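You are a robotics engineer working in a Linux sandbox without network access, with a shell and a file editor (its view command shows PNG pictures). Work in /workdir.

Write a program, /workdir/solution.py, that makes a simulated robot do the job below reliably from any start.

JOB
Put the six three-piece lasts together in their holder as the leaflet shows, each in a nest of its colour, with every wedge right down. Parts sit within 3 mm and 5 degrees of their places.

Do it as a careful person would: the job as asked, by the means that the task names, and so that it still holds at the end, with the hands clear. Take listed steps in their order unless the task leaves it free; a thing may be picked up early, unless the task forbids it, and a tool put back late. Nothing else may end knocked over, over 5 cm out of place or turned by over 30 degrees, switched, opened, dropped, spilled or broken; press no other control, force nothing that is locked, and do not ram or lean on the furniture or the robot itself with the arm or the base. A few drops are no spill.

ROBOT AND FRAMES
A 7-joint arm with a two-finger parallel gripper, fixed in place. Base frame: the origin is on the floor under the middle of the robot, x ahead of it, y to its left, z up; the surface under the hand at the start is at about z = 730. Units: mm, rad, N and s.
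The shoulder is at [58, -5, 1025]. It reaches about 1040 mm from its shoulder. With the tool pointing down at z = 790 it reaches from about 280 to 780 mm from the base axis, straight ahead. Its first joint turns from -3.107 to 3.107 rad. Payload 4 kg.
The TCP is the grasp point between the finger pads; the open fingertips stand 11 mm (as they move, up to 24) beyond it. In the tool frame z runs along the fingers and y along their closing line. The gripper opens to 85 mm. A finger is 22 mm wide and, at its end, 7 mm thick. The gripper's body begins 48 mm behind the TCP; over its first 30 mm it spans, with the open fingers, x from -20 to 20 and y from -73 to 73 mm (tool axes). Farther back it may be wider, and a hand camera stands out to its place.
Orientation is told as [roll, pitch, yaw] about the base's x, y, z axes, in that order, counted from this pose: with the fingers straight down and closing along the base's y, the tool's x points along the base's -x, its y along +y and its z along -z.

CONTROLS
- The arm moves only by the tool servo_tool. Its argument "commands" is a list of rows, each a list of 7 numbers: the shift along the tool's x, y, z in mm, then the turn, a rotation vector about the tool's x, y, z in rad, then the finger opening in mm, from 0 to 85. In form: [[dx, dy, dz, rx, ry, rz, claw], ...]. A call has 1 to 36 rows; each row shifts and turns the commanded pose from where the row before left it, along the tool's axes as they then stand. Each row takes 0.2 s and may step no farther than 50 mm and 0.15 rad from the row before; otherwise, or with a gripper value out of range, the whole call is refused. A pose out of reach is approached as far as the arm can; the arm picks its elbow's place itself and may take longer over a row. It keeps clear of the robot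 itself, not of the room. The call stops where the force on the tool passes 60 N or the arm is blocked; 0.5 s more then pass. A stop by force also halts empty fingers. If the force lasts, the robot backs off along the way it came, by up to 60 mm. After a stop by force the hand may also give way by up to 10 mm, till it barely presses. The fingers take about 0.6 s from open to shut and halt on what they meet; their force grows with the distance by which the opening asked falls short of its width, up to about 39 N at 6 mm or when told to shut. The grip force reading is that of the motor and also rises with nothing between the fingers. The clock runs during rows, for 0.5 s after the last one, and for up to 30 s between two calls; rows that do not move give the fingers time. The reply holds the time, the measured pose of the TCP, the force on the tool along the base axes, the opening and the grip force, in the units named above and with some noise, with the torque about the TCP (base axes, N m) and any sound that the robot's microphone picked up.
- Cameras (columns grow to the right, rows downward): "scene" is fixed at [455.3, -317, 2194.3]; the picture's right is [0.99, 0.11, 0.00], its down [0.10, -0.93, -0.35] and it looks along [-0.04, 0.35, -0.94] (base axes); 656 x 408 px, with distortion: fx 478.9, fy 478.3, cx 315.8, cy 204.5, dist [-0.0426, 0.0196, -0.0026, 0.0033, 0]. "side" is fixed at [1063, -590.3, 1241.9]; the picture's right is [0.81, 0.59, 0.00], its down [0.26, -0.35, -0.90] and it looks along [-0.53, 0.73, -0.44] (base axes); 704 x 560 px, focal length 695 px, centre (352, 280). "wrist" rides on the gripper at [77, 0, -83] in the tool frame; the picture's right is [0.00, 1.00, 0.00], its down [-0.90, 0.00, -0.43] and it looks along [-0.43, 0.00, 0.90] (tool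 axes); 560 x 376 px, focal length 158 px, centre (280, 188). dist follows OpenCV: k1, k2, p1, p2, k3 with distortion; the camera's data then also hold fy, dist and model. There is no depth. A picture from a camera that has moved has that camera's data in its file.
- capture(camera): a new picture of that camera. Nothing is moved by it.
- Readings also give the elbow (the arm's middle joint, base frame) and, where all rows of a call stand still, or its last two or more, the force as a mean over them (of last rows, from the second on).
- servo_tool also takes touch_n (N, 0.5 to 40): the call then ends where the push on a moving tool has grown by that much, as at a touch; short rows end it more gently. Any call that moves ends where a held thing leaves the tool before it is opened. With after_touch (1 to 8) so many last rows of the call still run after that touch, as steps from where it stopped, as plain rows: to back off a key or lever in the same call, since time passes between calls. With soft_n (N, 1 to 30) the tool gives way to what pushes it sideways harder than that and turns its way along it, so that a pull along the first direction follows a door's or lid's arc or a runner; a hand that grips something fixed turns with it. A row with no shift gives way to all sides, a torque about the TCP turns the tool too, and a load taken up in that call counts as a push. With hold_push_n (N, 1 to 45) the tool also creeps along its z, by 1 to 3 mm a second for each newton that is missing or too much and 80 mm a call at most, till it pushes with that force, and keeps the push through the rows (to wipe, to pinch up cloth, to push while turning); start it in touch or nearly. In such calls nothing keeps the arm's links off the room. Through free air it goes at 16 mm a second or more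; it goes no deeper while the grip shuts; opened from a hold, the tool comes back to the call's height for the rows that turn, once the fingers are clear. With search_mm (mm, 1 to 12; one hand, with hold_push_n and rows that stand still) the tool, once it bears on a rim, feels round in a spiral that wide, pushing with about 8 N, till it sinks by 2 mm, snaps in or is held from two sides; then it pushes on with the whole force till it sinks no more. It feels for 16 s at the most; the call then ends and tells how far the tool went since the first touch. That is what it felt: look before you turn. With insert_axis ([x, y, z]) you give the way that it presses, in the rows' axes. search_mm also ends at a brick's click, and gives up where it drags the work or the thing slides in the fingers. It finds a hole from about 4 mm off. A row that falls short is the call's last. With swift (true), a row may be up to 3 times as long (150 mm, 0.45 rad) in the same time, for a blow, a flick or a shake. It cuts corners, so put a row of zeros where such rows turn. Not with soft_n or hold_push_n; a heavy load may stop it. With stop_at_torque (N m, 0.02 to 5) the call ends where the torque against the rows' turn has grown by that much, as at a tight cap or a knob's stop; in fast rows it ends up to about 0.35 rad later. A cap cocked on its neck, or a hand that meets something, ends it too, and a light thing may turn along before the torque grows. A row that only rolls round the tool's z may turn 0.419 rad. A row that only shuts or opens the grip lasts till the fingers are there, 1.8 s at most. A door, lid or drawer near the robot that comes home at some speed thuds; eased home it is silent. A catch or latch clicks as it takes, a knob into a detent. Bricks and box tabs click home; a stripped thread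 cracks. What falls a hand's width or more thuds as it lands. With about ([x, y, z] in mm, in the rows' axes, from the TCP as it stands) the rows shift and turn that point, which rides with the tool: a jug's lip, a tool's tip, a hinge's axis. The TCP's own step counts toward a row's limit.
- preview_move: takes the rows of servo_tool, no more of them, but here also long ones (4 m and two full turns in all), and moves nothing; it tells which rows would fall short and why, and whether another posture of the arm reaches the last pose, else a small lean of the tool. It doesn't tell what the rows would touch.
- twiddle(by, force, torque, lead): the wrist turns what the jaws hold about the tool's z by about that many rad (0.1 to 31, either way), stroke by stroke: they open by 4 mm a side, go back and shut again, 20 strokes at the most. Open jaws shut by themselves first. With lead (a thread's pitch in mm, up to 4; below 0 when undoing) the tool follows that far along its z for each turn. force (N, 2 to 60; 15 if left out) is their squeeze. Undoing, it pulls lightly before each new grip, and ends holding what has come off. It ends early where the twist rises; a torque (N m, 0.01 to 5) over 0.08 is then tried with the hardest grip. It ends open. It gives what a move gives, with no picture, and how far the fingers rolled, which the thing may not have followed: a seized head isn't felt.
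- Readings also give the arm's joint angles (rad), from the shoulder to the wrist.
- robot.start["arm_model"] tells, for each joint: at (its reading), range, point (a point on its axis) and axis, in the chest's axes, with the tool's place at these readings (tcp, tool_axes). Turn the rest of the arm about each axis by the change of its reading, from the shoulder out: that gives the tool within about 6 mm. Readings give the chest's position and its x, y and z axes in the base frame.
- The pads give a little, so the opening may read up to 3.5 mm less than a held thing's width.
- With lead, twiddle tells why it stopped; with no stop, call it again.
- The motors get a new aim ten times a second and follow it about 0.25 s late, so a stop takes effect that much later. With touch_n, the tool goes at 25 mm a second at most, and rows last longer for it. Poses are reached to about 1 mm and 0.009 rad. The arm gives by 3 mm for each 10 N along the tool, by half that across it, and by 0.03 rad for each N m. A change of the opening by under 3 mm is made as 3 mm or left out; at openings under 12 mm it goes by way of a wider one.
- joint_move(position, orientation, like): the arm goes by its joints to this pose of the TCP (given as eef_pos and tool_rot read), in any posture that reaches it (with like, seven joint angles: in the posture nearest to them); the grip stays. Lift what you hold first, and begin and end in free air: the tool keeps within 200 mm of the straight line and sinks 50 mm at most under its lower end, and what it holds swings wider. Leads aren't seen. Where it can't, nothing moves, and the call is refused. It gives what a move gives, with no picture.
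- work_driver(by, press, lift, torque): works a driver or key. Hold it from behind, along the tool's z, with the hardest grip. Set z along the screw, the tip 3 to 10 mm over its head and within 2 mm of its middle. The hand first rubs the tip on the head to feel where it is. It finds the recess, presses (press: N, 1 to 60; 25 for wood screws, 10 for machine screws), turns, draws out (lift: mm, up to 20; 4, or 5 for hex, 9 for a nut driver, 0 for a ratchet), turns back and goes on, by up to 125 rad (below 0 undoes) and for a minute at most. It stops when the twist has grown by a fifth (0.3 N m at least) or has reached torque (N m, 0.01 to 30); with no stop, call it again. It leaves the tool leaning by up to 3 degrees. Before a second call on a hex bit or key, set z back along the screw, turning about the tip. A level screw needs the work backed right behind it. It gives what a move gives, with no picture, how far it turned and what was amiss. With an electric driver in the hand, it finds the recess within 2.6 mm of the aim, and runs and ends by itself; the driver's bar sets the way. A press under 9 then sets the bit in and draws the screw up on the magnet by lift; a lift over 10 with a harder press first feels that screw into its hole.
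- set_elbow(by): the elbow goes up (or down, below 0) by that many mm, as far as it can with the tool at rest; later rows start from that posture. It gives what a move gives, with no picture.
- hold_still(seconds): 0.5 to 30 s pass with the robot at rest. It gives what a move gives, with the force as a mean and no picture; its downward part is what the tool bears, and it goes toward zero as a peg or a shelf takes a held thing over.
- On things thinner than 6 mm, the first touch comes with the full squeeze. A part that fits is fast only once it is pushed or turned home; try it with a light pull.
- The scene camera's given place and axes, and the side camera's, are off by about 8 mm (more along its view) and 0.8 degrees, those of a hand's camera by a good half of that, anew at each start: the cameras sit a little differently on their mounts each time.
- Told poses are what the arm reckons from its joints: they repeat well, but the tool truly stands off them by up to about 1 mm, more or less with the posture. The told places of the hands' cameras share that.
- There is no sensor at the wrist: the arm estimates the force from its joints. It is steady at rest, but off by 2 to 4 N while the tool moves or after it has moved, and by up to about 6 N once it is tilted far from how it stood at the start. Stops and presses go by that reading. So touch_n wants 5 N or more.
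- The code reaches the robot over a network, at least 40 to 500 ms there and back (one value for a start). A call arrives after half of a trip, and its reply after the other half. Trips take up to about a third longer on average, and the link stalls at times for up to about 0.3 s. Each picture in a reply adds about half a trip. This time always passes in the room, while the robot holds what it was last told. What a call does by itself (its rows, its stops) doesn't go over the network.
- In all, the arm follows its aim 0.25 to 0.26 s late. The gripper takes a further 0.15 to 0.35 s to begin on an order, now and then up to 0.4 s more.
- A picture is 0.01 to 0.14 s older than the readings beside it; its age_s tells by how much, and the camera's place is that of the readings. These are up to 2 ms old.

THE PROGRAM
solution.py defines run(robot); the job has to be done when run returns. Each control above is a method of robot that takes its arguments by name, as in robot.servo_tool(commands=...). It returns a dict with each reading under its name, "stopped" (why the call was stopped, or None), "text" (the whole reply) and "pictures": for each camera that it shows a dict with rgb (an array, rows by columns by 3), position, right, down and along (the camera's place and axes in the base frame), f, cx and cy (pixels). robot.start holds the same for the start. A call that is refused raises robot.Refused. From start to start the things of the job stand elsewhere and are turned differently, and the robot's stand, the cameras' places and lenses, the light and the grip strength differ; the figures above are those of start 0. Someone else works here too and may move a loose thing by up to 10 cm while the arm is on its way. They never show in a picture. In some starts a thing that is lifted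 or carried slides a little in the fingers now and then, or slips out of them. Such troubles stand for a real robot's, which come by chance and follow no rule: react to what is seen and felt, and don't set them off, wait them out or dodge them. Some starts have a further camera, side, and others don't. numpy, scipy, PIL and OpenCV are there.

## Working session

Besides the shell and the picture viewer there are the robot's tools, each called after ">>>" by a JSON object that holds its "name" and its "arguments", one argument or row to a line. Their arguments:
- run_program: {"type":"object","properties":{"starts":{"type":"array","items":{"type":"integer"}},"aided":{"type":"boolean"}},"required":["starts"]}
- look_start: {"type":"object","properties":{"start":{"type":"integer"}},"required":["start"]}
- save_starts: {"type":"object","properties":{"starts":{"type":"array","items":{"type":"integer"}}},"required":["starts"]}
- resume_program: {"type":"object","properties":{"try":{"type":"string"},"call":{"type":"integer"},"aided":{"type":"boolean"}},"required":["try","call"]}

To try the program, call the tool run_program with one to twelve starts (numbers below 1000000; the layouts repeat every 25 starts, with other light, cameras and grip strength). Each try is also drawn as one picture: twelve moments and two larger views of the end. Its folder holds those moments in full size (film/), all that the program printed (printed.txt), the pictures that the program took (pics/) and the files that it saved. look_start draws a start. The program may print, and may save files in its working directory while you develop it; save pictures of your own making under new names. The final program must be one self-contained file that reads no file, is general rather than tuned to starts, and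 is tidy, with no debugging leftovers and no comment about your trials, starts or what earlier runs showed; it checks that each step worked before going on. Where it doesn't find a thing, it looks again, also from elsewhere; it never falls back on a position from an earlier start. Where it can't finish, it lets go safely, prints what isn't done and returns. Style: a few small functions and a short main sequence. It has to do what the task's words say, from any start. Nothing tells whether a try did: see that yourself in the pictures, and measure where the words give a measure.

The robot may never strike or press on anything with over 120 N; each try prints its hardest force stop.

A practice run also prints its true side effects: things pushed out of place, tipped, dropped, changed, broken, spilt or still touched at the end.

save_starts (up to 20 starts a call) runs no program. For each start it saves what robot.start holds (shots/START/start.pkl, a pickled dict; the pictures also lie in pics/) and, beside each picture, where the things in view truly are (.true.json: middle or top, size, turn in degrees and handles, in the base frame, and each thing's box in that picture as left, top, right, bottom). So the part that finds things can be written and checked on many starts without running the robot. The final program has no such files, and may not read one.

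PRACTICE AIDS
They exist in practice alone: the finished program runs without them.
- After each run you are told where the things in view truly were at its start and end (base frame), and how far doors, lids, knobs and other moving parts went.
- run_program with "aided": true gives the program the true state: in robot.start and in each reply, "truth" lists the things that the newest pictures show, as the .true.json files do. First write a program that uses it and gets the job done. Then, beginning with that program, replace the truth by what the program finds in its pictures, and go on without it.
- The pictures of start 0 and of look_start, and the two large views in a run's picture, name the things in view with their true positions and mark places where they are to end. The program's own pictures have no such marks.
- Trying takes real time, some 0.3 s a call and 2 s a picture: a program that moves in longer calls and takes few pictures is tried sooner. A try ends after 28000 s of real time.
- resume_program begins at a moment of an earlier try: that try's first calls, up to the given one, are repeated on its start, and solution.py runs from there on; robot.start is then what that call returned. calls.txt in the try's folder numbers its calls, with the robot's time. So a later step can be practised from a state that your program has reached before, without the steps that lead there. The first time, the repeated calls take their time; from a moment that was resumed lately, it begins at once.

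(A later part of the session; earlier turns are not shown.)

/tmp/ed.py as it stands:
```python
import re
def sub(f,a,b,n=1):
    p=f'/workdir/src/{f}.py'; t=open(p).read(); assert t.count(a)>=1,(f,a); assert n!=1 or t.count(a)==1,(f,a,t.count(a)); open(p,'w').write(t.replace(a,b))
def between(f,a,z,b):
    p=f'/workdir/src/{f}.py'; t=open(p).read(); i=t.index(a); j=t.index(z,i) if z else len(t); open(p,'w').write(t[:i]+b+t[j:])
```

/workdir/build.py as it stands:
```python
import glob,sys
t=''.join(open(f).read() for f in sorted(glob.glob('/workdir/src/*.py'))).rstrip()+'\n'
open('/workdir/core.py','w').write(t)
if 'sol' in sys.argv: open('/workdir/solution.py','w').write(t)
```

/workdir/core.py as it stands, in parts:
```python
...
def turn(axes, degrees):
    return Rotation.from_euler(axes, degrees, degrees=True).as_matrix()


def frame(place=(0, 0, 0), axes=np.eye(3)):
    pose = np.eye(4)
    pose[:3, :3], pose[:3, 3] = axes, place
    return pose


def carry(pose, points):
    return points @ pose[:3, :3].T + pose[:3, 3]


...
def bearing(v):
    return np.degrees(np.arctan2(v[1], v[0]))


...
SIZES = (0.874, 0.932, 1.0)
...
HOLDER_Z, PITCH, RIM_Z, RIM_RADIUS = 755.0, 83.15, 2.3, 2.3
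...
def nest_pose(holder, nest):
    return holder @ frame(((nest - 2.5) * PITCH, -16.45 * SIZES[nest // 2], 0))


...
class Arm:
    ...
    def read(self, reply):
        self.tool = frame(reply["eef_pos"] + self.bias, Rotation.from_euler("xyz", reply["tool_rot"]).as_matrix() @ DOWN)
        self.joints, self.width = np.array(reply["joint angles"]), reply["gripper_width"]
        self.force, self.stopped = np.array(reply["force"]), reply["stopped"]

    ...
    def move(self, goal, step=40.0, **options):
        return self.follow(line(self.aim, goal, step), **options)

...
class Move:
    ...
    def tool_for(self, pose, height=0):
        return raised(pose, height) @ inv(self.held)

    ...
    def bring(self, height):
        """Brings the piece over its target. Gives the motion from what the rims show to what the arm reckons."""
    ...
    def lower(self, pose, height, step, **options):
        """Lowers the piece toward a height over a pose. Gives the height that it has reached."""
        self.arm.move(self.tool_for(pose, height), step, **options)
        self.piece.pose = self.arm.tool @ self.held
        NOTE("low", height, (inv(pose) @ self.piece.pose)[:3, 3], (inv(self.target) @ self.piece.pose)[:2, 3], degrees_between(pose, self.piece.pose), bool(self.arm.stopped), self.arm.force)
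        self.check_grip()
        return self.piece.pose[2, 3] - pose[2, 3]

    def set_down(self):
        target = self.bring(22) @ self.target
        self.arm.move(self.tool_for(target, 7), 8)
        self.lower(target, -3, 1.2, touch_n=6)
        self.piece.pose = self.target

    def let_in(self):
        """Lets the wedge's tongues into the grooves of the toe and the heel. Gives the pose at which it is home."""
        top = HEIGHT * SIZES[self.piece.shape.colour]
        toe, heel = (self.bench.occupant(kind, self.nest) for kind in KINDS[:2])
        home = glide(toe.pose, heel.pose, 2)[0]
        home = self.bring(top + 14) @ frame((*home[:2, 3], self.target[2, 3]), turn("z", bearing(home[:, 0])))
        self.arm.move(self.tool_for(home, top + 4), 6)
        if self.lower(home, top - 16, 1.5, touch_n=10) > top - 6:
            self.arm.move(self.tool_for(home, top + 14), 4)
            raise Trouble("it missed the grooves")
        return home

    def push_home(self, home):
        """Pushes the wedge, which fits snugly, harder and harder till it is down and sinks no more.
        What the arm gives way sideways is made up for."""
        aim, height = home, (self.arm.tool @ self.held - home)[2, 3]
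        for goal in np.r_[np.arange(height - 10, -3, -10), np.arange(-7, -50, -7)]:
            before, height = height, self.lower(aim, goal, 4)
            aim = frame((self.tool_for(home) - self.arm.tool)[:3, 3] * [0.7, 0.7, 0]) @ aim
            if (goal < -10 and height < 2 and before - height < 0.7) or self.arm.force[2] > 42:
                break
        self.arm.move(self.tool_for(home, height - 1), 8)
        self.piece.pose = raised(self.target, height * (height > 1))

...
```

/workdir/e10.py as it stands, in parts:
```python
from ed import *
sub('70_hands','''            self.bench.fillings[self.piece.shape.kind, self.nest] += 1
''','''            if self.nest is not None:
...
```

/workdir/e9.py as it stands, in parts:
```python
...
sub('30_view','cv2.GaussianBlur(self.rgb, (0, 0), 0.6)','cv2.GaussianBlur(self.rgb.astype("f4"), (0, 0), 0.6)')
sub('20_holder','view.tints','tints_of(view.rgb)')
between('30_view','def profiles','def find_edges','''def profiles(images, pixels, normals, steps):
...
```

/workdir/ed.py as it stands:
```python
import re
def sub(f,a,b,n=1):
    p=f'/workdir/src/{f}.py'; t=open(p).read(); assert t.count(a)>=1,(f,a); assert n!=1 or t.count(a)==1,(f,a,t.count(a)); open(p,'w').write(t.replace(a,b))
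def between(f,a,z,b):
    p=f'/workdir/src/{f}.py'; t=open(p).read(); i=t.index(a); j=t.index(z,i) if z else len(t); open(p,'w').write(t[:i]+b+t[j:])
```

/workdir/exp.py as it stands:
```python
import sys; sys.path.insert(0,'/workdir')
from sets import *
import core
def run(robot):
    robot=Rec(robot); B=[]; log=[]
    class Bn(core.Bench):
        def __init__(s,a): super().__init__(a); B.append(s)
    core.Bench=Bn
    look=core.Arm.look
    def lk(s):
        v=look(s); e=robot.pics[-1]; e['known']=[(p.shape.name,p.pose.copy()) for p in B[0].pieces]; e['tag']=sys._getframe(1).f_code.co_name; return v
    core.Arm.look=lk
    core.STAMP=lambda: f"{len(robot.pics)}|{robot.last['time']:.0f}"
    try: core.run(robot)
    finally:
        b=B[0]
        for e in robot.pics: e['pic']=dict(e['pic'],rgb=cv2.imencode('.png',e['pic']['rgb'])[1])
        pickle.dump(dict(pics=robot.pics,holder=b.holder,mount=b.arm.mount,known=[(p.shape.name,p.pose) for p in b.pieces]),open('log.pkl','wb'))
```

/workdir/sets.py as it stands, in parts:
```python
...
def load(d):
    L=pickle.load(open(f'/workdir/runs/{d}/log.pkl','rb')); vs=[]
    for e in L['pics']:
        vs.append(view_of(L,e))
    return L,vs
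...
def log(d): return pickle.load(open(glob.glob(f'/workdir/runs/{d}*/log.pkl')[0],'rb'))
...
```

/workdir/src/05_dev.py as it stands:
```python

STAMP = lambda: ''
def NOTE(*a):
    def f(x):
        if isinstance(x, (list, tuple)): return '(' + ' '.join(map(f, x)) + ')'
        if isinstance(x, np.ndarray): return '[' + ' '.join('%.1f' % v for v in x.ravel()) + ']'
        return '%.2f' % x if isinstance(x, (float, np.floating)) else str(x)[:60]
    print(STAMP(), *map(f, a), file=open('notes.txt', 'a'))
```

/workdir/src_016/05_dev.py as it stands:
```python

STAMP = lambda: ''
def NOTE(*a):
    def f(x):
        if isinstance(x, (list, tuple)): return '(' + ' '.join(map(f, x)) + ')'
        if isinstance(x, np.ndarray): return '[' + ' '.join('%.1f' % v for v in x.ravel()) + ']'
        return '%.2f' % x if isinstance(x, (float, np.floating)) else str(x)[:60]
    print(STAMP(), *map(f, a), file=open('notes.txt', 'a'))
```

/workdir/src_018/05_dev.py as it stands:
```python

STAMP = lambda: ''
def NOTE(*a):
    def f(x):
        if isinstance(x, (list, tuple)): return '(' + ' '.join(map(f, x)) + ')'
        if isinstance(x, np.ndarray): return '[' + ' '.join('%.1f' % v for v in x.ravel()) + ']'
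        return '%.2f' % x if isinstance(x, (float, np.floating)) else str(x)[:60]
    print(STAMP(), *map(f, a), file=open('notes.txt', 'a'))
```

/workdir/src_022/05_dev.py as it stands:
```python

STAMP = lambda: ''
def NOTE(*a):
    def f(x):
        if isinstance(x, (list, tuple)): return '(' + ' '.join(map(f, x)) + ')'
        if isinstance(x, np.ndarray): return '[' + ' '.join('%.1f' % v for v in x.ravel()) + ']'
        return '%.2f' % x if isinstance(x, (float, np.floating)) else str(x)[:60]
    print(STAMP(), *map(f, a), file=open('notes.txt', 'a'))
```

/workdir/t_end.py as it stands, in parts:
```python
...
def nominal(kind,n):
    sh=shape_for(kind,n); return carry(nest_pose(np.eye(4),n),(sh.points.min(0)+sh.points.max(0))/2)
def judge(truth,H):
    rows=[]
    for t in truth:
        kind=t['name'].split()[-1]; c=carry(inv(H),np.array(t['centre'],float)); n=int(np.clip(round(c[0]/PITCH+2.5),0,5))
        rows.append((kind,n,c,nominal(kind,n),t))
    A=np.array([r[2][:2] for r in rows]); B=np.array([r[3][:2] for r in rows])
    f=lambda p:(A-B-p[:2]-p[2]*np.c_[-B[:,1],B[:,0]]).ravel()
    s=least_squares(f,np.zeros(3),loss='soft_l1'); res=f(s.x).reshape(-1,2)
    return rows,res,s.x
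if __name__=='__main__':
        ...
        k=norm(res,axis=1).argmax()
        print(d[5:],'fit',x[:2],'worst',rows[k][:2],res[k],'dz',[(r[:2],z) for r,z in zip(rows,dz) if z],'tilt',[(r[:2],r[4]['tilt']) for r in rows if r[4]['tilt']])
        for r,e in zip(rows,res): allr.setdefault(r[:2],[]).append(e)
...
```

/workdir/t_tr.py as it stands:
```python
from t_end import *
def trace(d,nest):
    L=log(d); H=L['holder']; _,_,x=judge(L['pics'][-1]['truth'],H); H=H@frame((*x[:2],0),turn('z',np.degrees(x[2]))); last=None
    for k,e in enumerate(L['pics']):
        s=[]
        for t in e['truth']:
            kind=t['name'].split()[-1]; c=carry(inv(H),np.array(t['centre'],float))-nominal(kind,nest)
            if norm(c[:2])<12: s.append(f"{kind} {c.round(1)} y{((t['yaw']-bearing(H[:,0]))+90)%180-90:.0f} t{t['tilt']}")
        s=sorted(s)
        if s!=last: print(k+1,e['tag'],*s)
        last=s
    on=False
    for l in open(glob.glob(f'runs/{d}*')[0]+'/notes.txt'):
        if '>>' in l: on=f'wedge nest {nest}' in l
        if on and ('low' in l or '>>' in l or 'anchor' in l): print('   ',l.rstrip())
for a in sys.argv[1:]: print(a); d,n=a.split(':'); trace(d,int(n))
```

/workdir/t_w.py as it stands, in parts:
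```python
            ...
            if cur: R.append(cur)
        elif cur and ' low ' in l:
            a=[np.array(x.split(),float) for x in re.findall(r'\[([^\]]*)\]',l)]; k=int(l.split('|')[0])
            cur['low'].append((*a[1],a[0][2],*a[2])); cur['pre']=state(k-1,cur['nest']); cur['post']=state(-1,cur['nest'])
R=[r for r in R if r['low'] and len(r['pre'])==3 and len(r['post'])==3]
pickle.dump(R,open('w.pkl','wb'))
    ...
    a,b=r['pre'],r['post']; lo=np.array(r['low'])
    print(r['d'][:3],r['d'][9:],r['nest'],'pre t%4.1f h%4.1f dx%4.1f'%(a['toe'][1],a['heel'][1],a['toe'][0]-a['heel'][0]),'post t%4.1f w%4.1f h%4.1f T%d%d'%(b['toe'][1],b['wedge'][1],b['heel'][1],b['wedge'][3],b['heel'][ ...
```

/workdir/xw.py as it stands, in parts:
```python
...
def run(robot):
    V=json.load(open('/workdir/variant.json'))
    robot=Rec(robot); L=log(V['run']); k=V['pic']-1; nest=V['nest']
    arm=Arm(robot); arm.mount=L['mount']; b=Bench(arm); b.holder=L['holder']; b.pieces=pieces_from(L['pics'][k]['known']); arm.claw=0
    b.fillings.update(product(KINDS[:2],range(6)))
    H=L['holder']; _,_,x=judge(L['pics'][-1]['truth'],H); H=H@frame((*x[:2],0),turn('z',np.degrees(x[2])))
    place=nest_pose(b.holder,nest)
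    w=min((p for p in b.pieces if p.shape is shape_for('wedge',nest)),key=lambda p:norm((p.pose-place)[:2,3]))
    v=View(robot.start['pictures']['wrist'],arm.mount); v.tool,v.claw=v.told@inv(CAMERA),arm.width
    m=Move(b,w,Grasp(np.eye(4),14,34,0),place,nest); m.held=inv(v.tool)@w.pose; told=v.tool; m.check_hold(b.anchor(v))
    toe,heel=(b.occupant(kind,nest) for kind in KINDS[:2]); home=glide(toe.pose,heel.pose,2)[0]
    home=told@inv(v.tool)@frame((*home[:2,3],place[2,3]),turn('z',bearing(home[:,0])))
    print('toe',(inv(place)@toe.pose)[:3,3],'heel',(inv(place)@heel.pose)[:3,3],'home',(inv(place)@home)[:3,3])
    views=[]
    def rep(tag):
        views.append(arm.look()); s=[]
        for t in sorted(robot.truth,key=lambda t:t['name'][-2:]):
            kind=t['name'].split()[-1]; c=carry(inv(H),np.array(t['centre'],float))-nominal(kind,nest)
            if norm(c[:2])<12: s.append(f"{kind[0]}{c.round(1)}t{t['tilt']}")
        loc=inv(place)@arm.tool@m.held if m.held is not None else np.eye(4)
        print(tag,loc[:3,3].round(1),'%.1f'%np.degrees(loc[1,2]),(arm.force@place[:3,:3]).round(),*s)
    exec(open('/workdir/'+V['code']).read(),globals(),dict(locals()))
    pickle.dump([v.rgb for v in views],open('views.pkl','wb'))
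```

>>> {"name": "resume_program", "arguments": {
  "try": "021_start31",
  "call": 465,
  "aided": true
}}

```text
start 31: the program ran to its end; ended at 807 s after 45 calls; force stops 0; side effects: none; picture: runs/025_start31/film.png
truly, at the start (base frame, mm): left last toe middle [90.0, 552.0, 760.0], turned 25.0 degrees; last heel middle [987.0, 48.0, 756.0], turned -69.0 degrees; last wedge middle [530.0, 219.0, 772.0], turned -45.0 degrees; right last toe middle [831.0, 181.0, 765.0], turned -47.0 degrees; last heel middle [262.0, 602.0, 765.0], turned 89.0 degrees; last wedge middle [375.0, 396.0, 772.0], turned 86.0 degrees; left last toe middle [780.0, -47.0, 767.0], turned -114.0 degrees; last heel middle [268.0, 352.0, 767.0], turned 98.0 degrees; last wedge middle [389.0, 257.0, 774.0], turned -6.0 degrees; right last toe middle [229.0, 450.0, 767.0], turned -51.0 degrees; last heel middle [563.0, 39.0, 767.0], turned -175.0 degrees; last wedge middle [552.0, 149.0, 774.0], turned 69.0 degrees; left last toe middle [706.0, 24.0, 769.0], turned -79.0 degrees; last heel middle [194.0, 738.0, 760.0], turned -139.0 degrees; last wedge middle [460.0, 198.0, 776.0], turned -41.0 degrees; right last toe middle [396.0, 638.0, 769.0], turned -42.0 degrees
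truly, at the end (base frame, mm): left last toe middle [457.0, 544.0, 781.0], turned -46.0 degrees; last heel middle [407.0, 497.0, 781.0], turned -46.0 degrees; last wedge middle [427.0, 515.0, 788.0], turned -46.0 degrees; right last toe middle [514.0, 486.0, 781.0], turned -44.0 degrees; last heel middle [468.0, 438.0, 781.0], turned -43.0 degrees; last wedge middle [486.0, 457.0, 788.0], turned 137.0 degrees; left last toe middle [575.0, 428.0, 783.0], turned -45.0 degrees; last heel middle [524.0, 378.0, 783.0], turned -45.0 degrees; last wedge middle [603.0, 338.0, 790.0], turned -45.0 degrees; right last toe middle [633.0, 370.0, 783.0], turned -44.0 degrees; last heel middle [583.0, 317.0, 783.0], turned -45.0 degrees; last wedge middle [544.0, 398.0, 790.0], turned 135.0 degrees; left last toe middle [694.0, 311.0, 785.0], turned -46.0 degrees; last heel middle [639.0, 258.0, 785.0], turned -46.0 degrees; last wedge middle [460.0, 198.0, 776.0], turned -41.0 degrees; right last toe middle [751.0, 253.0, 785.0], turned -44.0 degrees
toe [-1.58 -0.7  -0.11] heel [0.26 0.19 0.11] home [-0.64 -0.33  0.4 ]
top [ 0.2  0.1 59.5] 0.0 [ 1. -0.  1.] h[ 0.3 -0.5 -0.2]t0 w[ 0.3 -0.2 59.9]t1 t[-0.1 -0.5 -0.2]t0
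51 [-0.5 -0.  51. ] -0.0 [ 0. -1.  0.] h[ 0.3 -0.5 -0.2]t0 w[-0.4  0.5 51.9]t1 t[-0.1 -0.5 -0.2]t0
47 [-0.6 -0.2 47.2] 0.0 [-0. -1.  1.] h[ 0.3 -0.5 -0.2]t0 w[-0.4  0.5 47.9]t1 t[-0.1 -0.5 -0.2]t0
43 [-0.3  0.  45.6] -0.0 [-1. -2.  4.] h[ 0.3 -0.5 -0.2]t0 w[-0.4  0.5 45.9]t1 t[-0.1 -0.5 -0.2]t0
39 [-0.3  0.3 45.7] -0.2 [-0. -2. 10.] h[ 0.3 -0.5 -0.2]t0 w[-0.4  0.5 45.9]t0 t[-0.1 -0.5 -0.2]t0
35 [-0.6  0.9 43.1] -0.4 [-0. -2. 11.] h[-0.4  0.2 -0.2]t0 w[-1.1 -0.2 43.9]t2 t[-0.1 -1.9  0.8]t2
31 [-0.9  1.  40.4] -0.5 [ 0. -3. 13.] h[-0.4 -1.2 -0.2]t0 w[-0.4 -0.9 40.9]t3 t[-0.1 -1.9  0.8]t3
27 [-0.8  0.8 37.1] -0.6 [-1. -2. 14.] h[-0.4 -1.2 -0.2]t0 w[-0.4 -0.9 37.9]t3 t[-0.1 -1.9  0.8]t3
23 [-0.7 -0.3 30.8] -0.4 [-0.  1. 11.] h[-0.4 -2.6 -0.2]t0 w[-0.4 -2.3 30.9]t3 t[-0.1 -1.9  0.8]t3
19 [-0.8  0.4 27.5] -0.4 [-0. -3. 13.] h[-0.4 -2.6 -0.2]t0 w[-1.1 -1.6 27.9]t3 t[-0.1 -1.9  0.8]t2
15 [-0.6  0.2 23.5] -0.3 [-1. -2. 12.] h[-0.4 -2.6 -0.2]t0 w[-1.1 -1.6 23.9]t4 t[-0.1 -1.9  0.8]t2
11 [-0.6  0.8 20.1] -0.5 [-1. -2. 13.] h[-0.4 -2.6 -0.2]t0 w[-0.4 -0.9 20.9]t3 t[-0.1 -1.9 -0.2]t1
7 [-0.5  0.7 15.7] -0.6 [ 1. -2. 13.] h[-0.4 -2.6 -0.2]t0 w[-0.4 -0.9 16.9]t3 t[-0.1 -0.5 -0.2]t1
3 [-0.7  1.6 12. ] -0.8 [-0.  1. 12.] h[-0.4 -1.2  0.8]t3 w[-0.4 -0.9 12.9]t3 t[-0.1 -0.5 -0.2]t0
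-1 [-0.4  0.9  6.3] -0.6 [ 1.  1. 13.] h[-0.4 -2.6  0.8]t4 w[-0.4 -0.9  6.9]t3 t[-0.8  0.2 -0.2]t1
-5 [-0.4  0.2  2. ] -0.7 [-0.  1.  9.] h[ 0.3 -1.9 -0.2]t1 w[-0.4 -0.9  2.9]t1 t[-0.1 -0.5 -0.2]t0
-9 [-0.   0.2 -1.1] -0.5 [ 0. -1. 11.] h[ 0.3 -1.9 -0.2]t0 w[-0.4 -0.9 -0.1]t1 t[-0.1 -0.5 -0.2]t0
-13 [-0.3  0.4 -1.3] -0.6 [-0. -2. 15.] h[-0.4 -1.2 -0.2]t0 w[-0.4 -0.9 -0.1]t1 t[-0.1 -0.5 -0.2]t0
-17 [-0.5  1.1 -1.2] -0.7 [ 0. -4. 21.] h[-0.4 -1.2 -0.2]t1 w[-0.4 -0.9 -0.1]t2 t[-0.1  0.9 -0.2]t0
-21 [-0.4  1.6 -1. ] -0.9 [-0. -5. 26.] h[ 0.3 -0.5 -0.2]t1 w[-0.4  0.5 -0.1]t2 t[-0.1  0.9 -0.2]t0
ease [-0.6 -0.3 -1.5] 0.0 [-0. -2.  0.] h[-0.4 -2.6  0.8]t2 w[-0.4 -0.9 -0.1]t3 t[-0.1  0.9 -0.2]t0
free [0. 0. 0.] 0.0 [ 0. -2.  1.] h[-0.4  0.2 -0.2]t0 w[-0.4  0.5 -0.1]t0 t[-0.1  0.9 -0.2]t0
```

```bash
cd /workdir; export OMP_NUM_THREADS=1 OPENBLAS_NUM_THREADS=1; cp -r src src_023; cat >> src/05_dev.py <<'E'
def PAR(bench, nest):
    k = np.random.default_rng(int(abs(bench.arm.robot.start["pictures"]["wrist"]["rgb"].sum()))).permutation(16)[nest]
    return dict(A=(0.5, 1.5)[k % 2], B=(0, 0.7)[k // 2 % 2], C=(10, 5)[k // 4 % 2], E=(0, 0.8)[k // 8])
E
cat > e11.py <<'E'
from ed import *
sub('70_hands','''        target = self.bring(22) @ self.target
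''','''        target = self.bring(22) @ self.target
        if self.nest is not None and self.piece.shape.kind == "heel":
            target = target @ frame((0, -PAR(self.bench, self.nest)["A"], 0))
''')
sub('70_hands','''        self.arm.move(self.tool_for(home, top + 4), 6)
''','''        home = home @ frame((0, PAR(self.bench, self.nest)["E"], 0))
        self.arm.move(self.tool_for(home, top + 4), 6)
''')
sub('70_hands','''        for goal in np.r_[np.arange(height - 10, -3, -10), np.arange(-7, -50, -7)]:
            before, height = height, self.lower(aim, goal, 4)
            aim = frame((self.tool_for(home) - self.arm.tool)[:3, 3] * [0.7, 0.7, 0]) @ aim
''','''        P = PAR(self.bench, self.nest)
        NOTE("par", *P.values())
        for goal in np.r_[np.arange(height - P["C"], -3, -P["C"]), np.arange(-7, -50, -7)]:
            before, height = height, self.lower(aim, goal, 0.4 * P["C"])
            aim = aim @ frame((self.tool_for(home) - self.arm.tool)[:3, 3] @ home[:3, :3] * [0.7, P["B"], 0])
''')
E
python3 e11.py && python3 build.py && cp exp.py solution.py
```

```text
(no output)
```

>>> {"name": "run_program", "arguments": {
  "starts": [50,51,52,53,56,61],
  "aided": true
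}}

```text
start 50: the program ran to its end; ended at 988 s after 620 calls; force stops 0; side effects: none; picture: runs/026_start50/film.png
truly, at the start (base frame, mm): left last toe middle [313.0, 614.0, 763.0], turned -156.0 degrees; last heel middle [804.0, -161.0, 765.0], turned -70.0 degrees; last wedge middle [578.0, 133.0, 772.0], turned 179.0 degrees; right last toe middle [882.0, -83.0, 765.0], turned 83.0 degrees; last heel middle [108.0, 477.0, 756.0], turned 75.0 degrees; last wedge middle [425.0, 282.0, 772.0], turned -99.0 degrees; left last toe middle [888.0, 66.0, 767.0], turned 168.0 degrees; last heel middle [315.0, 291.0, 767.0], turned 96.0 degrees; last wedge middle [411.0, 122.0, 774.0], turned -33.0 degrees; right last toe middle [247.0, 541.0, 766.0], turned -138.0 degrees; last heel middle [535.0, 6.0, 767.0], turned -17.0 degrees; last wedge middle [641.0, 35.0, 774.0], turned 120.0 degrees; left last toe middle [687.0, -78.0, 769.0], turned 74.0 degrees; last heel middle [260.0, 329.0, 769.0], turned -45.0 degrees; last wedge middle [490.0, 67.0, 776.0], turned 121.0 degrees; right last toe middle [431.0, 532.0, 769.0], turned -42.0 degrees
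truly, at the end (base frame, mm): left last toe middle [492.0, 437.0, 781.0], turned -45.0 degrees; last heel middle [444.0, 389.0, 781.0], turned -45.0 degrees; last wedge middle [521.0, 351.0, 788.0], turned 135.0 degrees; right last toe middle [550.0, 380.0, 781.0], turned -44.0 degrees; last heel middle [501.0, 331.0, 781.0], turned -45.0 degrees; last wedge middle [463.0, 409.0, 788.0], turned -45.0 degrees; left last toe middle [611.0, 322.0, 783.0], turned -45.0 degrees; last heel middle [558.0, 270.0, 783.0], turned -44.0 degrees; last wedge middle [578.0, 290.0, 790.0], turned -44.0 degrees; right last toe middle [668.0, 263.0, 783.0], turned -45.0 degrees; last heel middle [618.0, 212.0, 783.0], turned -45.0 degrees; last wedge middle [638.0, 232.0, 790.0], turned 135.0 degrees; left last toe middle [730.0, 206.0, 785.0], turned -46.0 degrees; last heel middle [673.0, 151.0, 785.0], turned -44.0 degrees; last wedge middle [753.0, 113.0, 792.0], turned 135.0 degrees; right last toe middle [785.0, 147.0, 785.0], turned -45.0 degrees
The green right toe was not moved as planned: it slipped.
The green heel was not moved as planned: it slipped.
The green heel was not moved as planned: it slipped.
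All six lasts are in their nests.

start 51: the program ran to its end; ended at 1134 s after 598 calls; force stops 0; side effects: none; picture: runs/026_start51/film.png
truly, at the start (base frame, mm): left last toe middle [722.0, 455.0, 765.0], turned -163.0 degrees; last heel middle [741.0, -319.0, 765.0], turned 98.0 degrees; last wedge middle [525.0, 42.0, 772.0], turned -145.0 degrees; right last toe middle [472.0, -386.0, 756.0], turned 165.0 degrees; last heel middle [468.0, 590.0, 756.0], turned 74.0 degrees; last wedge middle [530.0, 255.0, 772.0], turned -91.0 degrees; left last toe middle [556.0, -208.0, 767.0], turned 14.0 degrees; last heel middle [548.0, 325.0, 767.0], turned 67.0 degrees; last wedge middle [465.0, 145.0, 774.0], turned -95.0 degrees; right last toe middle [566.0, 538.0, 767.0], turned 145.0 degrees; last heel middle [416.0, -143.0, 767.0], turned -140.0 degrees; last wedge middle [536.0, -25.0, 774.0], turned 22.0 degrees; left last toe middle [662.0, -405.0, 760.0], turned -64.0 degrees; last heel middle [418.0, 452.0, 769.0], turned -155.0 degrees; last wedge middle [465.0, 65.0, 776.0], turned -86.0 degrees; right last toe middle [543.0, 422.0, 769.0], turned -73.0 degrees
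truly, at the end (base frame, mm): left last toe middle [708.0, 312.0, 781.0], turned -91.0 degrees; last heel middle [639.0, 313.0, 781.0], turned -91.0 degrees; last wedge middle [667.0, 313.0, 788.0], turned -90.0 degrees; right last toe middle [708.0, 230.0, 781.0], turned -89.0 degrees; last heel middle [641.0, 230.0, 781.0], turned -90.0 degrees; last wedge middle [668.0, 230.0, 788.0], turned -89.0 degrees; left last toe middle [710.0, 146.0, 783.0], turned -90.0 degrees; last heel middle [636.0, 147.0, 783.0], turned -89.0 degrees; last wedge middle [664.0, 64.0, 790.0], turned -89.0 degrees; right last toe middle [707.0, 65.0, 783.0], turned -89.0 degrees; last heel middle [635.0, 64.0, 783.0], turned -89.0 degrees; last wedge middle [665.0, 147.0, 790.0], turned 91.0 degrees; left last toe middle [712.0, -20.0, 785.0], turned -90.0 degrees; last heel middle [635.0, -103.0, 785.0], turned -90.0 degrees; last wedge middle [666.0, -102.0, 792.0], turned -90.0 degrees; right last toe middle [712.0, -101.0, 785.0], turned -90.0 degrees
The yellow heel was not moved as planned: it slipped.
The green heel was not moved as planned: it slipped.
All six lasts are in their nests.

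start 52: the program ran to its end; ended at 836 s after 562 calls; force stops 0; side effects: none; picture: runs/026_start52/film.png
truly, at the start (base frame, mm): left last toe middle [627.0, 116.0, 765.0], turned -25.0 degrees; last heel middle [483.0, -681.0, 756.0], turned 68.0 degrees; last wedge middle [430.0, -270.0, 772.0], turned -90.0 degrees; right last toe middle [615.0, -509.0, 765.0], turned -92.0 degrees; last heel middle [334.0, 169.0, 765.0], turned -104.0 degrees; last wedge middle [405.0, -59.0, 772.0], turned -93.0 degrees; left last toe middle [601.0, -658.0, 764.0], turned -24.0 degrees; last heel middle [353.0, 35.0, 767.0], turned -147.0 degrees; last wedge middle [326.0, -158.0, 774.0], turned 100.0 degrees; right last toe middle [508.0, 121.0, 767.0], turned -85.0 degrees; last heel middle [337.0, -432.0, 767.0], turned 5.0 degrees; last wedge middle [416.0, -363.0, 774.0], turned 155.0 degrees; left last toe middle [491.0, -511.0, 769.0], turned -91.0 degrees; last heel middle [406.0, 137.0, 769.0], turned 132.0 degrees; last wedge middle [328.0, -245.0, 776.0], turned -100.0 degrees; right last toe middle [504.0, 248.0, 769.0], turned -49.0 degrees
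truly, at the end (base frame, mm): left last toe middle [607.0, 12.0, 781.0], turned -92.0 degrees; last heel middle [540.0, 14.0, 781.0], turned -89.0 degrees; last wedge middle [566.0, 14.0, 788.0], turned -89.0 degrees; right last toe middle [607.0, -71.0, 781.0], turned -90.0 degrees; last heel middle [539.0, -71.0, 781.0], turned -91.0 degrees; last wedge middle [566.0, -72.0, 788.0], turned -90.0 degrees; left last toe middle [610.0, -155.0, 783.0], turned -89.0 degrees; last heel middle [537.0, -155.0, 783.0], turned -90.0 degrees; last wedge middle [566.0, -155.0, 790.0], turned 91.0 degrees; right last toe middle [610.0, -235.0, 783.0], turned -90.0 degrees; last heel middle [537.0, -236.0, 783.0], turned -89.0 degrees; last wedge middle [567.0, -236.0, 790.0], turned -90.0 degrees; left last toe middle [612.0, -321.0, 785.0], turned -89.0 degrees; last heel middle [534.0, -321.0, 785.0], turned -90.0 degrees; last wedge middle [565.0, -321.0, 792.0], turned -89.0 degrees; right last toe middle [612.0, -402.0, 785.0], turned -90.0 degrees
The yellow heel was not moved as planned: things are not where they were.
The green heel was not moved as planned: it slipped.
All six lasts are in their nests.

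start 53: the program ran to its end; ended at 1137 s after 625 calls; force stops 0; side effects: none; picture: runs/026_start53/film.png
truly, at the start (base frame, mm): left last toe middle [263.0, 437.0, 765.0], turned -154.0 degrees; last heel middle [845.0, 58.0, 765.0], turned 9.0 degrees; last wedge middle [530.0, 148.0, 772.0], turned -45.0 degrees; right last toe middle [837.0, -43.0, 765.0], turned 33.0 degrees; last heel middle [242.0, 535.0, 765.0], turned 50.0 degrees; last wedge middle [347.0, 313.0, 772.0], turned 170.0 degrees; left last toe middle [951.0, -33.0, 758.0], turned 70.0 degrees; last heel middle [302.0, 270.0, 767.0], turned 31.0 degrees; last wedge middle [382.0, 168.0, 774.0], turned -157.0 degrees; right last toe middle [153.0, 580.0, 758.0], turned 139.0 degrees; last heel middle [602.0, -32.0, 767.0], turned -18.0 degrees; last wedge middle [571.0, 98.0, 774.0], turned -160.0 degrees; left last toe middle [710.0, -18.0, 769.0], turned -142.0 degrees; last heel middle [209.0, 644.0, 760.0], turned 26.0 degrees; last wedge middle [444.0, 103.0, 776.0], turned 145.0 degrees; right last toe middle [339.0, 554.0, 769.0], turned -55.0 degrees
truly, at the end (base frame, mm): left last toe middle [457.0, 473.0, 781.0], turned -45.0 degrees; last heel middle [407.0, 424.0, 781.0], turned -46.0 degrees; last wedge middle [486.0, 385.0, 788.0], turned -44.0 degrees; right last toe middle [514.0, 415.0, 781.0], turned -44.0 degrees; last heel middle [467.0, 366.0, 781.0], turned -46.0 degrees; last wedge middle [428.0, 444.0, 788.0], turned 133.0 degrees; left last toe middle [576.0, 358.0, 783.0], turned -45.0 degrees; last heel middle [524.0, 306.0, 783.0], turned -44.0 degrees; last wedge middle [544.0, 327.0, 790.0], turned 136.0 degrees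; right last toe middle [633.0, 300.0, 783.0], turned -44.0 degrees; last heel middle [584.0, 247.0, 783.0], turned -44.0 degrees; last wedge middle [604.0, 268.0, 790.0], turned -44.0 degrees; left last toe middle [694.0, 242.0, 785.0], turned -46.0 degrees; last heel middle [700.0, 129.0, 785.0], turned -44.0 degrees; last wedge middle [660.0, 209.0, 792.0], turned 133.0 degrees; right last toe middle [752.0, 184.0, 785.0], turned -44.0 degrees
The yellow right toe was not moved as planned: it slipped.
The green heel was not moved as planned: it slipped.
All six lasts are in their nests.

start 56: the program ran to its end; ended at 940 s after 601 calls; force stops 0; side effects: none; picture: runs/026_start56/film.png
truly, at the start (base frame, mm): left last toe middle [90.0, 552.0, 760.0], turned 25.0 degrees; last heel middle [987.0, 48.0, 756.0], turned -69.0 degrees; last wedge middle [530.0, 219.0, 772.0], turned -45.0 degrees; right last toe middle [831.0, 181.0, 765.0], turned -47.0 degrees; last heel middle [262.0, 602.0, 765.0], turned 89.0 degrees; last wedge middle [375.0, 396.0, 772.0], turned 86.0 degrees; left last toe middle [780.0, -47.0, 767.0], turned -114.0 degrees; last heel middle [268.0, 352.0, 767.0], turned 98.0 degrees; last wedge middle [389.0, 257.0, 774.0], turned -6.0 degrees; right last toe middle [229.0, 450.0, 767.0], turned -52.0 degrees; last heel middle [563.0, 39.0, 767.0], turned -175.0 degrees; last wedge middle [552.0, 149.0, 774.0], turned 69.0 degrees; left last toe middle [706.0, 24.0, 769.0], turned -79.0 degrees; last heel middle [194.0, 738.0, 760.0], turned -139.0 degrees; last wedge middle [460.0, 198.0, 776.0], turned -41.0 degrees; right last toe middle [396.0, 638.0, 769.0], turned -42.0 degrees
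truly, at the end (base frame, mm): left last toe middle [457.0, 544.0, 781.0], turned -46.0 degrees; last heel middle [468.0, 438.0, 781.0], turned -44.0 degrees; last wedge middle [428.0, 516.0, 788.0], turned -45.0 degrees; right last toe middle [514.0, 486.0, 781.0], turned -45.0 degrees; last heel middle [409.0, 497.0, 781.0], turned -45.0 degrees; last wedge middle [486.0, 456.0, 788.0], turned 136.0 degrees; left last toe middle [575.0, 428.0, 783.0], turned -44.0 degrees; last heel middle [523.0, 376.0, 783.0], turned -45.0 degrees; last wedge middle [543.0, 396.0, 790.0], turned -45.0 degrees; right last toe middle [632.0, 369.0, 783.0], turned -45.0 degrees; last heel middle [581.0, 317.0, 783.0], turned -45.0 degrees; last wedge middle [602.0, 338.0, 790.0], turned 135.0 degrees; left last toe middle [695.0, 312.0, 785.0], turned -44.0 degrees; last heel middle [640.0, 257.0, 785.0], turned -44.0 degrees; last wedge middle [720.0, 222.0, 792.0], turned -46.0 degrees; right last toe middle [752.0, 255.0, 785.0], turned -45.0 degrees
The green right toe was not moved as planned: things are not where they were.
The green heel was not moved as planned: it slipped.
The green heel was not moved as planned: it is not seen where it was set down.
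All six lasts are in their nests.

start 61: the program ran to its end; ended at 851 s after 585 calls; force stops 0; side effects: none; picture: runs/026_start61/film.png
truly, at the start (base frame, mm): left last toe middle [284.0, 677.0, 765.0], turned 53.0 degrees; last heel middle [769.0, -168.0, 756.0], turned 19.0 degrees; last wedge middle [484.0, 189.0, 772.0], turned 78.0 degrees; right last toe middle [794.0, 100.0, 765.0], turned 176.0 degrees; last heel middle [62.0, 476.0, 765.0], turned 30.0 degrees; last wedge middle [314.0, 378.0, 772.0], turned -100.0 degrees; left last toe middle [892.0, 39.0, 765.0], turned 17.0 degrees; last heel middle [266.0, 293.0, 767.0], turned -160.0 degrees; last wedge middle [368.0, 219.0, 774.0], turned -50.0 degrees; right last toe middle [274.0, 516.0, 767.0], turned -40.0 degrees; last heel middle [554.0, 7.0, 767.0], turned 49.0 degrees; last wedge middle [548.0, 131.0, 774.0], turned -48.0 degrees; left last toe middle [821.0, -40.0, 765.0], turned -32.0 degrees; last heel middle [162.0, 462.0, 769.0], turned -145.0 degrees; last wedge middle [424.0, 163.0, 776.0], turned -41.0 degrees; right last toe middle [201.0, 592.0, 769.0], turned 45.0 degrees
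truly, at the end (base frame, mm): left last toe middle [420.0, 507.0, 781.0], turned -46.0 degrees; last heel middle [373.0, 461.0, 781.0], turned -46.0 degrees; last wedge middle [450.0, 421.0, 788.0], turned 135.0 degrees; right last toe middle [479.0, 451.0, 781.0], turned -45.0 degrees; last heel middle [431.0, 402.0, 781.0], turned -45.0 degrees; last wedge middle [391.0, 480.0, 788.0], turned -46.0 degrees; left last toe middle [540.0, 392.0, 783.0], turned -46.0 degrees; last heel middle [546.0, 283.0, 783.0], turned -47.0 degrees; last wedge middle [567.0, 303.0, 790.0], turned -47.0 degrees; right last toe middle [598.0, 334.0, 783.0], turned -44.0 degrees; last heel middle [487.0, 342.0, 783.0], turned -45.0 degrees; last wedge middle [507.0, 362.0, 790.0], turned -46.0 degrees; left last toe middle [659.0, 276.0, 785.0], turned -46.0 degrees; last heel middle [663.0, 163.0, 785.0], turned -45.0 degrees; last wedge middle [626.0, 244.0, 792.0], turned -46.0 degrees; right last toe middle [717.0, 217.0, 785.0], turned -45.0 degrees
All six lasts are in their nests.
```

```bash
cd /workdir; export OMP_NUM_THREADS=1 OPENBLAS_NUM_THREADS=1; cat > t_a.py <<'E'
from t_end import *
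for d in sorted(sum([glob.glob(f'runs/{p}*') for p in ('019','021','022','023','026')],[])):
    if 'All six' not in open(d+'/printed.txt').read(): continue
    L=pickle.load(open(d+'/log.pkl','rb')); H=L['holder']; _,_,x=judge(L['pics'][-1]['truth'],H); T=H@frame((*x[:2],0),turn('z',np.degrees(x[2])))
    a=round(bearing(T[:,0])/45)*45; print(d[5:],a,'%.2f'%(bearing(T[:,0])-a),(T[:3,3]@turn('z',a))[:2]%50,'told',(H[:3,3]@turn('z',a))[:2]%50)
E
python3 t_a.py | sort -k2,2
```

```text
019_start4 -135 0.04 [45.27 30.63] told [45.12 29.77]
019_start18 -45 0.16 [45.28 31.61] told [45.02 32.47]
019_start28 -45 -0.01 [45.26 30.99] told [46.79 31.06]
019_start37 -45 0.07 [45.6  30.15] told [46.26 30.29]
021_start31 -45 0.05 [45.22 30.95] told [44.56 29.17]
021_start34 -45 -0.03 [45.54 31.6 ] told [44.58 32.28]
021_start36 -45 0.17 [45.43 31.31] told [46.84 31.59]
021_start38 -45 0.06 [45.56 31.72] told [44.21 30.56]
021_start40 -45 0.07 [45.56 31.28] told [43.17 29.94]
021_start42 -45 -0.04 [45.27 31.37] told [45.55 30.31]
021_start44 -45 -0.03 [45.36 30.91] told [45.58 31.99]
022_start45 -45 -0.17 [45.48 30.65] told [45.34 29.44]
023_start30 -45 0.06 [45.7  30.74] told [43.14 31.55]
023_start35 -45 0.09 [45.24 31.11] told [46.   31.74]
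023_start46 -45 -0.17 [45.33 31.25] told [44.46 29.68]
023_start47 -45 0.15 [45.33 31.35] told [44.13 31.69]
023_start48 -45 0.07 [45.35 30.67] told [44.32 32.27]
023_start49 -45 0.02 [45.82 31.21] told [46.14 32.06]
026_start50 -45 -0.16 [45.32 30.24] told [43.24 30.6 ]
026_start53 -45 0.33 [45.49 31.39] told [44.71 32.01]
026_start56 -45 0.07 [45.36 31.19] told [46.31 30.05]
026_start61 -45 0.11 [45.27 30.61] told [44.63 29.82]
019_start26 -90 0.06 [44.43 31.19] told [44.64 31.62]
026_start51 -90 0.06 [44.66 31.44] told [45.12 29.8 ]
026_start52 -90 0.23 [45.55 31.39] told [45.85 31.87]
```

```bash
cd /workdir; export OMP_NUM_THREADS=1 OPENBLAS_NUM_THREADS=1
python3 - <<'E'
t=open('t_end.py').read()
t=t.replace("def judge(truth,H):\n    rows=[]","def true_frame(H):\n    R=turn('z',round(bearing(H[:,0])/45)*45); o=np.array([45.3,31.0,5.]); return frame(R@(np.round((H[:3,3]@R-o)/50)*50+o),R)\ndef judge(truth,H):\n    rows=[]; H=true_frame(H)")
t=t.replace("s=least_squares(f,np.zeros(3),loss='soft_l1'); res=f(s.x).reshape(-1,2)\n    return rows,res,s.x","return rows,A-B,np.zeros(3)")
t=t.replace("'fit',x[:2],","")
open('t_end.py','w').write(t)
for f in ('t_w.py','t_tr.py','xw.py'):
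    t=open(f).read().replace("H=H@frame((*x[:2],0),turn('z',np.degrees(x[2])))","H=true_frame(H)")
    if f=='t_w.py':
        t=t.replace("        elif cur and ' low ' in l:","        elif cur and ' par ' in l: cur['par']=list(map(float,l.split()[2:]))\n        elif cur and ' low ' in l:").replace("if r['low'] and len(r['pre'])==3 and len(r['post'])==3","if r['low'] and len(r['pre'])==3 and len(r['post'])==3")
        t=t.replace("' '.join('%.0f:%.0f'%(q[2],q[5]) for q in lo))","r.get('par'),'eng %.0f'%max([q[2] for q in lo if q[5]>lo[0][5]*(lo[0][5]<4)+3.5]),'F %.0f'%np.median([q[5] for q in lo if 2<q[2]<20]))")
    open(f,'w').write(t)
E
python3 t_w.py 026; cat > t_w2.py <<'E'
import pickle,numpy as np
np.set_printoptions(precision=2,suppress=True)
R=pickle.load(open('w.pkl','rb'))
X=np.array([[1,*(np.array(r.get('par',[0,.7,10,0]))-[1,.35,7.5,.4])/[1,.7,5,.8],(r['nest']//2==1)-.4] for r in R])
for nm,y in dict(pre_t=[r['pre']['toe'][1] for r in R],pre_h=[r['pre']['heel'][1] for r in R],toe=[r['post']['toe'][1] for r in R],wedge=[r['post']['wedge'][1] for r in R],heel=[r['post']['heel'][1] for r in R],wt=[r['post']['wedge'][3] for r in R]).items():
    y=np.array(y,float); c=np.linalg.lstsq(X,y,rcond=None)[0]; s=(y-X@c).std(); print(nm,'1,A,B,C,E,yellow',c,'sd %.2f'%s,'se',s*np.sqrt(np.diag(np.linalg.pinv(X.T@X)))[1:2])
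E
python3 t_w2.py
```

```text
026 61 0 pre t 0.2 h-1.3 dx 1.0 post t-1.2 w-0.7 h-0.6 T00 [0.5, 0.0, 10.0, 0.8] eng 11 F 2
026 56 1 pre t 0.4 h-2.6 dx-1.0 post t 0.4 w-0.5 h 0.3 T00 [1.5, 0.0, 5.0, 0.0] eng -2 F -1
026 51 1 pre t-0.7 h-0.4 dx 0.4 post t 1.3 w 1.4 h 0.6 T00 [0.5, 0.7, 10.0, 0.8] eng 18 F 5
026 52 0 pre t 0.3 h-0.4 dx 1.6 post t 0.3 w-0.6 h-0.4 T00 [0.5, 0.0, 10.0, 0.0] eng 21 F 8
026 56 0 pre t 0.4 h-1.1 dx 1.0 post t 1.1 w 0.9 h 0.3 T00 [1.5, 0.7, 5.0, 0.8] eng 5 F -0
026 50 0 pre t-0.5 h 0.1 dx 1.7 post t 0.2 w-0.0 h-1.3 T10 [0.5, 0.7, 5.0, 0.0] eng 34 F 9
026 53 1 pre t-1.2 h-0.6 dx-0.3 post t 0.2 w-0.7 h-1.3 T00 [0.5, 0.7, 5.0, 0.0] eng 29 F 4
026 52 1 pre t 0.3 h-2.4 dx 0.4 post t 0.3 w-0.6 h-1.4 T00 [1.5, 0.7, 10.0, 0.0] eng 13 F 8
026 61 1 pre t-0.5 h-2.1 dx-1.0 post t 0.9 w-0.7 h-1.3 T10 [0.5, 0.0, 5.0, 0.0] eng 14 F 5
026 51 0 pre t 0.3 h-1.4 dx 0.6 post t 1.3 w 0.4 h-1.4 T10 [1.5, 0.7, 5.0, 0.8] eng -1 F 1
026 50 1 pre t 0.2 h-1.3 dx-1.0 post t 0.9 w-0.0 h-2.1 T10 [0.5, 0.7, 5.0, 0.8] eng 3 F -2
026 53 0 pre t 0.9 h-2.1 dx 1.0 post t 0.9 w-0.0 h-2.8 T10 [1.5, 0.0, 10.0, 0.8] eng -2 F 0
026 50 3 pre t-0.8 h-2.9 dx-0.3 post t-0.1 w-0.5 h-0.8 T00 [1.5, 0.0, 10.0, 0.0] eng 15 F 5
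026 51 3 pre t-1.4 h-1.7 dx-0.6 post t-1.4 w-1.7 h-2.7 T10 [0.5, 0.0, 5.0, 0.0] eng 23 F 8
026 53 3 pre t-0.1 h-1.5 dx 0.4 post t 1.3 w 0.9 h-0.1 T10 [1.5, 0.7, 5.0, 0.8] eng 19 F 7
026 61 3 pre t-0.1 h-1.5 dx 0.4 post t 0.6 w-0.5 h-1.5 T00 [1.5, 0.7, 5.0, 0.0] eng 17 F 2
026 56 3 pre t-0.6 h-2.0 dx 0.4 post t-0.6 w-1.0 h-2.7 T10 [1.5, 0.0, 10.0, 0.8] eng 22 F 6
026 61 2 pre t-0.8 h-2.9 dx 0.3 post t 0.6 w-1.2 h-1.5 T10 [1.5, 0.0, 10.0, 0.8] eng 16 F 9
026 52 3 pre t-1.4 h-0.7 dx 0.4 post t 1.6 w 1.3 h-0.7 T10 [1.5, 0.0, 5.0, 0.8] eng 26 F 6
026 52 2 pre t-1.4 h 0.3 dx 0.6 post t 1.6 w 0.3 h-0.7 T10 [0.5, 0.0, 5.0, 0.0] eng 43 F 5
026 53 2 pre t-0.1 h-0.8 dx 0.3 post t 2.0 w 0.2 h-0.8 T20 [0.5, 0.7, 5.0, 0.8] eng 30 F 10
026 56 2 pre t-0.6 h-1.3 dx 0.3 post t 0.8 w-1.7 h-2.0 T00 [1.5, 0.7, 10.0, 0.0] eng 25 F 4
026 51 2 pre t-0.4 h-0.7 dx 0.6 post t 1.6 w-0.7 h-1.7 T10 [0.5, 0.7, 10.0, 0.0] eng 35 F 11
026 50 2 pre t-0.1 h-1.5 dx-0.4 post t 1.3 w-1.9 h-2.2 T10 [1.5, 0.0, 5.0, 0.0] eng 20 F 8
026 51 5 pre t 0.6 h-0.5 dx-1.6 post t 1.6 w 1.4 h 0.5 T00 [0.5, 0.0, 10.0, 0.0] eng 17 F 5
026 52 4 pre t-0.4 h-1.5 dx 1.6 post t 1.6 w 0.4 h-0.5 T00 [1.5, 0.7, 5.0, 0.8] eng 13 F 8
pre_t 1,A,B,C,E,yellow [-0.27  0.39  0.07  0.25  0.05 -0.74] sd 0.49 se [0.2]
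pre_h 1,A,B,C,E,yellow [-1.31 -1.06  0.41 -0.22  0.04  0.16] sd 0.61 se [0.26]
toe 1,A,B,C,E,yellow [ 0.68  0.04  0.49 -0.29  0.23  0.16] sd 0.78 se [0.33]
wedge 1,A,B,C,E,yellow [-0.17 -0.22  0.2  -0.22  0.8  -0.41] sd 0.76 se [0.32]
heel 1,A,B,C,E,yellow [-1.06 -0.12  0.06 -0.07  0.14 -0.56] sd 0.90 se [0.38]
wt 1,A,B,C,E,yellow [ 0.55 -0.42 -0.15 -0.39  0.49  0.59] sd 0.40 se [0.17]
```

```bash
cd /workdir; export OMP_NUM_THREADS=1 OPENBLAS_NUM_THREADS=1; rm -r src; cp -r src_023 src; cat > e11.py <<'E'
from ed import *
sub('20_holder','-16.45 * SIZES[nest // 2], 0))','0.5 - 16.45 * SIZES[nest // 2], 0))')
sub('70_hands','''        target = self.bring(22) @ self.target
''','''        """Sets a toe a little ahead and a heel a little back, so that the wedge binds only when it is nearly down."""
        room = 0.7 if self.piece.shape.kind == "toe" else -0.6
        target = self.bring(22) @ self.target @ frame((0, room, 0))
''')
t=open('t_end.py').read().replace("return carry(nest_pose(np.eye(4),n),","return carry(frame(((n-2.5)*PITCH,-16.45*SIZES[n//2],0)),"); open('t_end.py','w').write(t)
E
python3 e11.py && python3 build.py && cp exp.py solution.py; grep -B6 -h "!! it is not seen\|grip missed\|!! things" runs/023*/notes.txt runs/026*/notes.txt | cut -c1-130
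```

```text
60|267 conf 0.92 [-0.2 1.3 -0.0] 0.06
60|267 >> yellow left toe nest None [945.0 -55.3 753.3] lean 37.05 45.00 [329.5 513.3] up 0.98 1.00 c 10.88
61|276 pre 0.82 [-0.0 0.3 0.6] 0.21 False
61|283 grip 46.80 65.08 [-1.9 0.8 8.8]
61|286 stop None [2.1 -1.8 7.3] 0.75 [-1.3 1.5 0.8] [-0.1 1.3 -0.2 0.7 0.0 0.5 0.0]
61|287 stop None [-1.3 1.8 -7.7] 0.79 [0.1 2.3 -0.2] [-0.2 1.2 -0.2 0.7 -0.0 0.6 0.0]
61|287 !! the grip missed
--
43|179 hold 0.85 [-0.5 0.1 -0.0] [0.2 -0.9 0.4] 46.80
44|182 hold 0.15 [1.0 -0.7 3.0] [-1.0 0.7 2.2] 45.60
44|182 slid 0.77 [8.1 0.7 16.4] 6.11
44|182 anchor [0.1 0.1 -0.0] 0.02
44|186 low -3 [-0.3 0.1 4.1] [-0.3 0.2] 0.13 True [0.7 -1.1 0.5]
45|189 conf 0.12 [-0.3 -2.0 0.0] 0.18
45|189 !! it is not seen where it was set down
--
99|401 hold 0.71 [0.8 0.1 -0.4] [-0.2 0.3 -0.2] 43.30
99|401 anchor [-0.1 0.2 0.2] 0.10
99|404 low -3 [-0.3 1.5 -0.5] [-0.5 -0.2] 0.19 False [0.1 0.8 4.7]
100|407 conf 0.72 [0.1 -0.4 -0.0] 1.07
100|407 >> yellow heel nest 2 [355.4 33.3 763.5] lean 9.70 10.00 [566.5 -154.3] up 1.00 1.00 c 1.33
101|412 pre 0.05 [0.6 0.3 -0.1] 0.07 False
101|412 !! things are not where they were
--
59|230 hold 0.86 [-0.3 -0.0 0.0] [-0.1 -0.3 -0.0] 52.50
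59|230 anchor [-0.2 0.2 0.4] 0.08
59|234 low -3 [-0.2 0.8 -1.1] [-0.5 0.8] 0.24 False [0.0 -0.4 0.7]
60|236 conf 0.90 [0.3 1.1 -0.0] 0.23
60|236 >> green right toe nest 1 [826.9 175.3 756.2] lean 19.99 20.01 [486.0 455.5] up 1.00 1.00 c 9.40
61|239 pre 0.02 [0.0 0.0 -0.0] 0.01 True
61|239 !! things are not where they were
--
110|462 hold 0.62 [1.1 -0.6 1.2] [1.1 3.4 0.9] 37.80
111|465 hold 0.58 [0.6 0.3 1.1] [-0.3 2.5 -0.5] 37.80
111|465 slid 0.70 [1.2 1.9 1.9] 5.90
111|465 anchor [-0.0 0.0 0.0] 0.00
111|469 low -3 [0.2 0.2 1.4] [0.2 0.2] 0.24 True [-1.1 0.8 -1.6]
112|471 conf 0.28 [-0.4 -1.9 0.0] 1.08
112|471 !! it is not seen where it was set down
```

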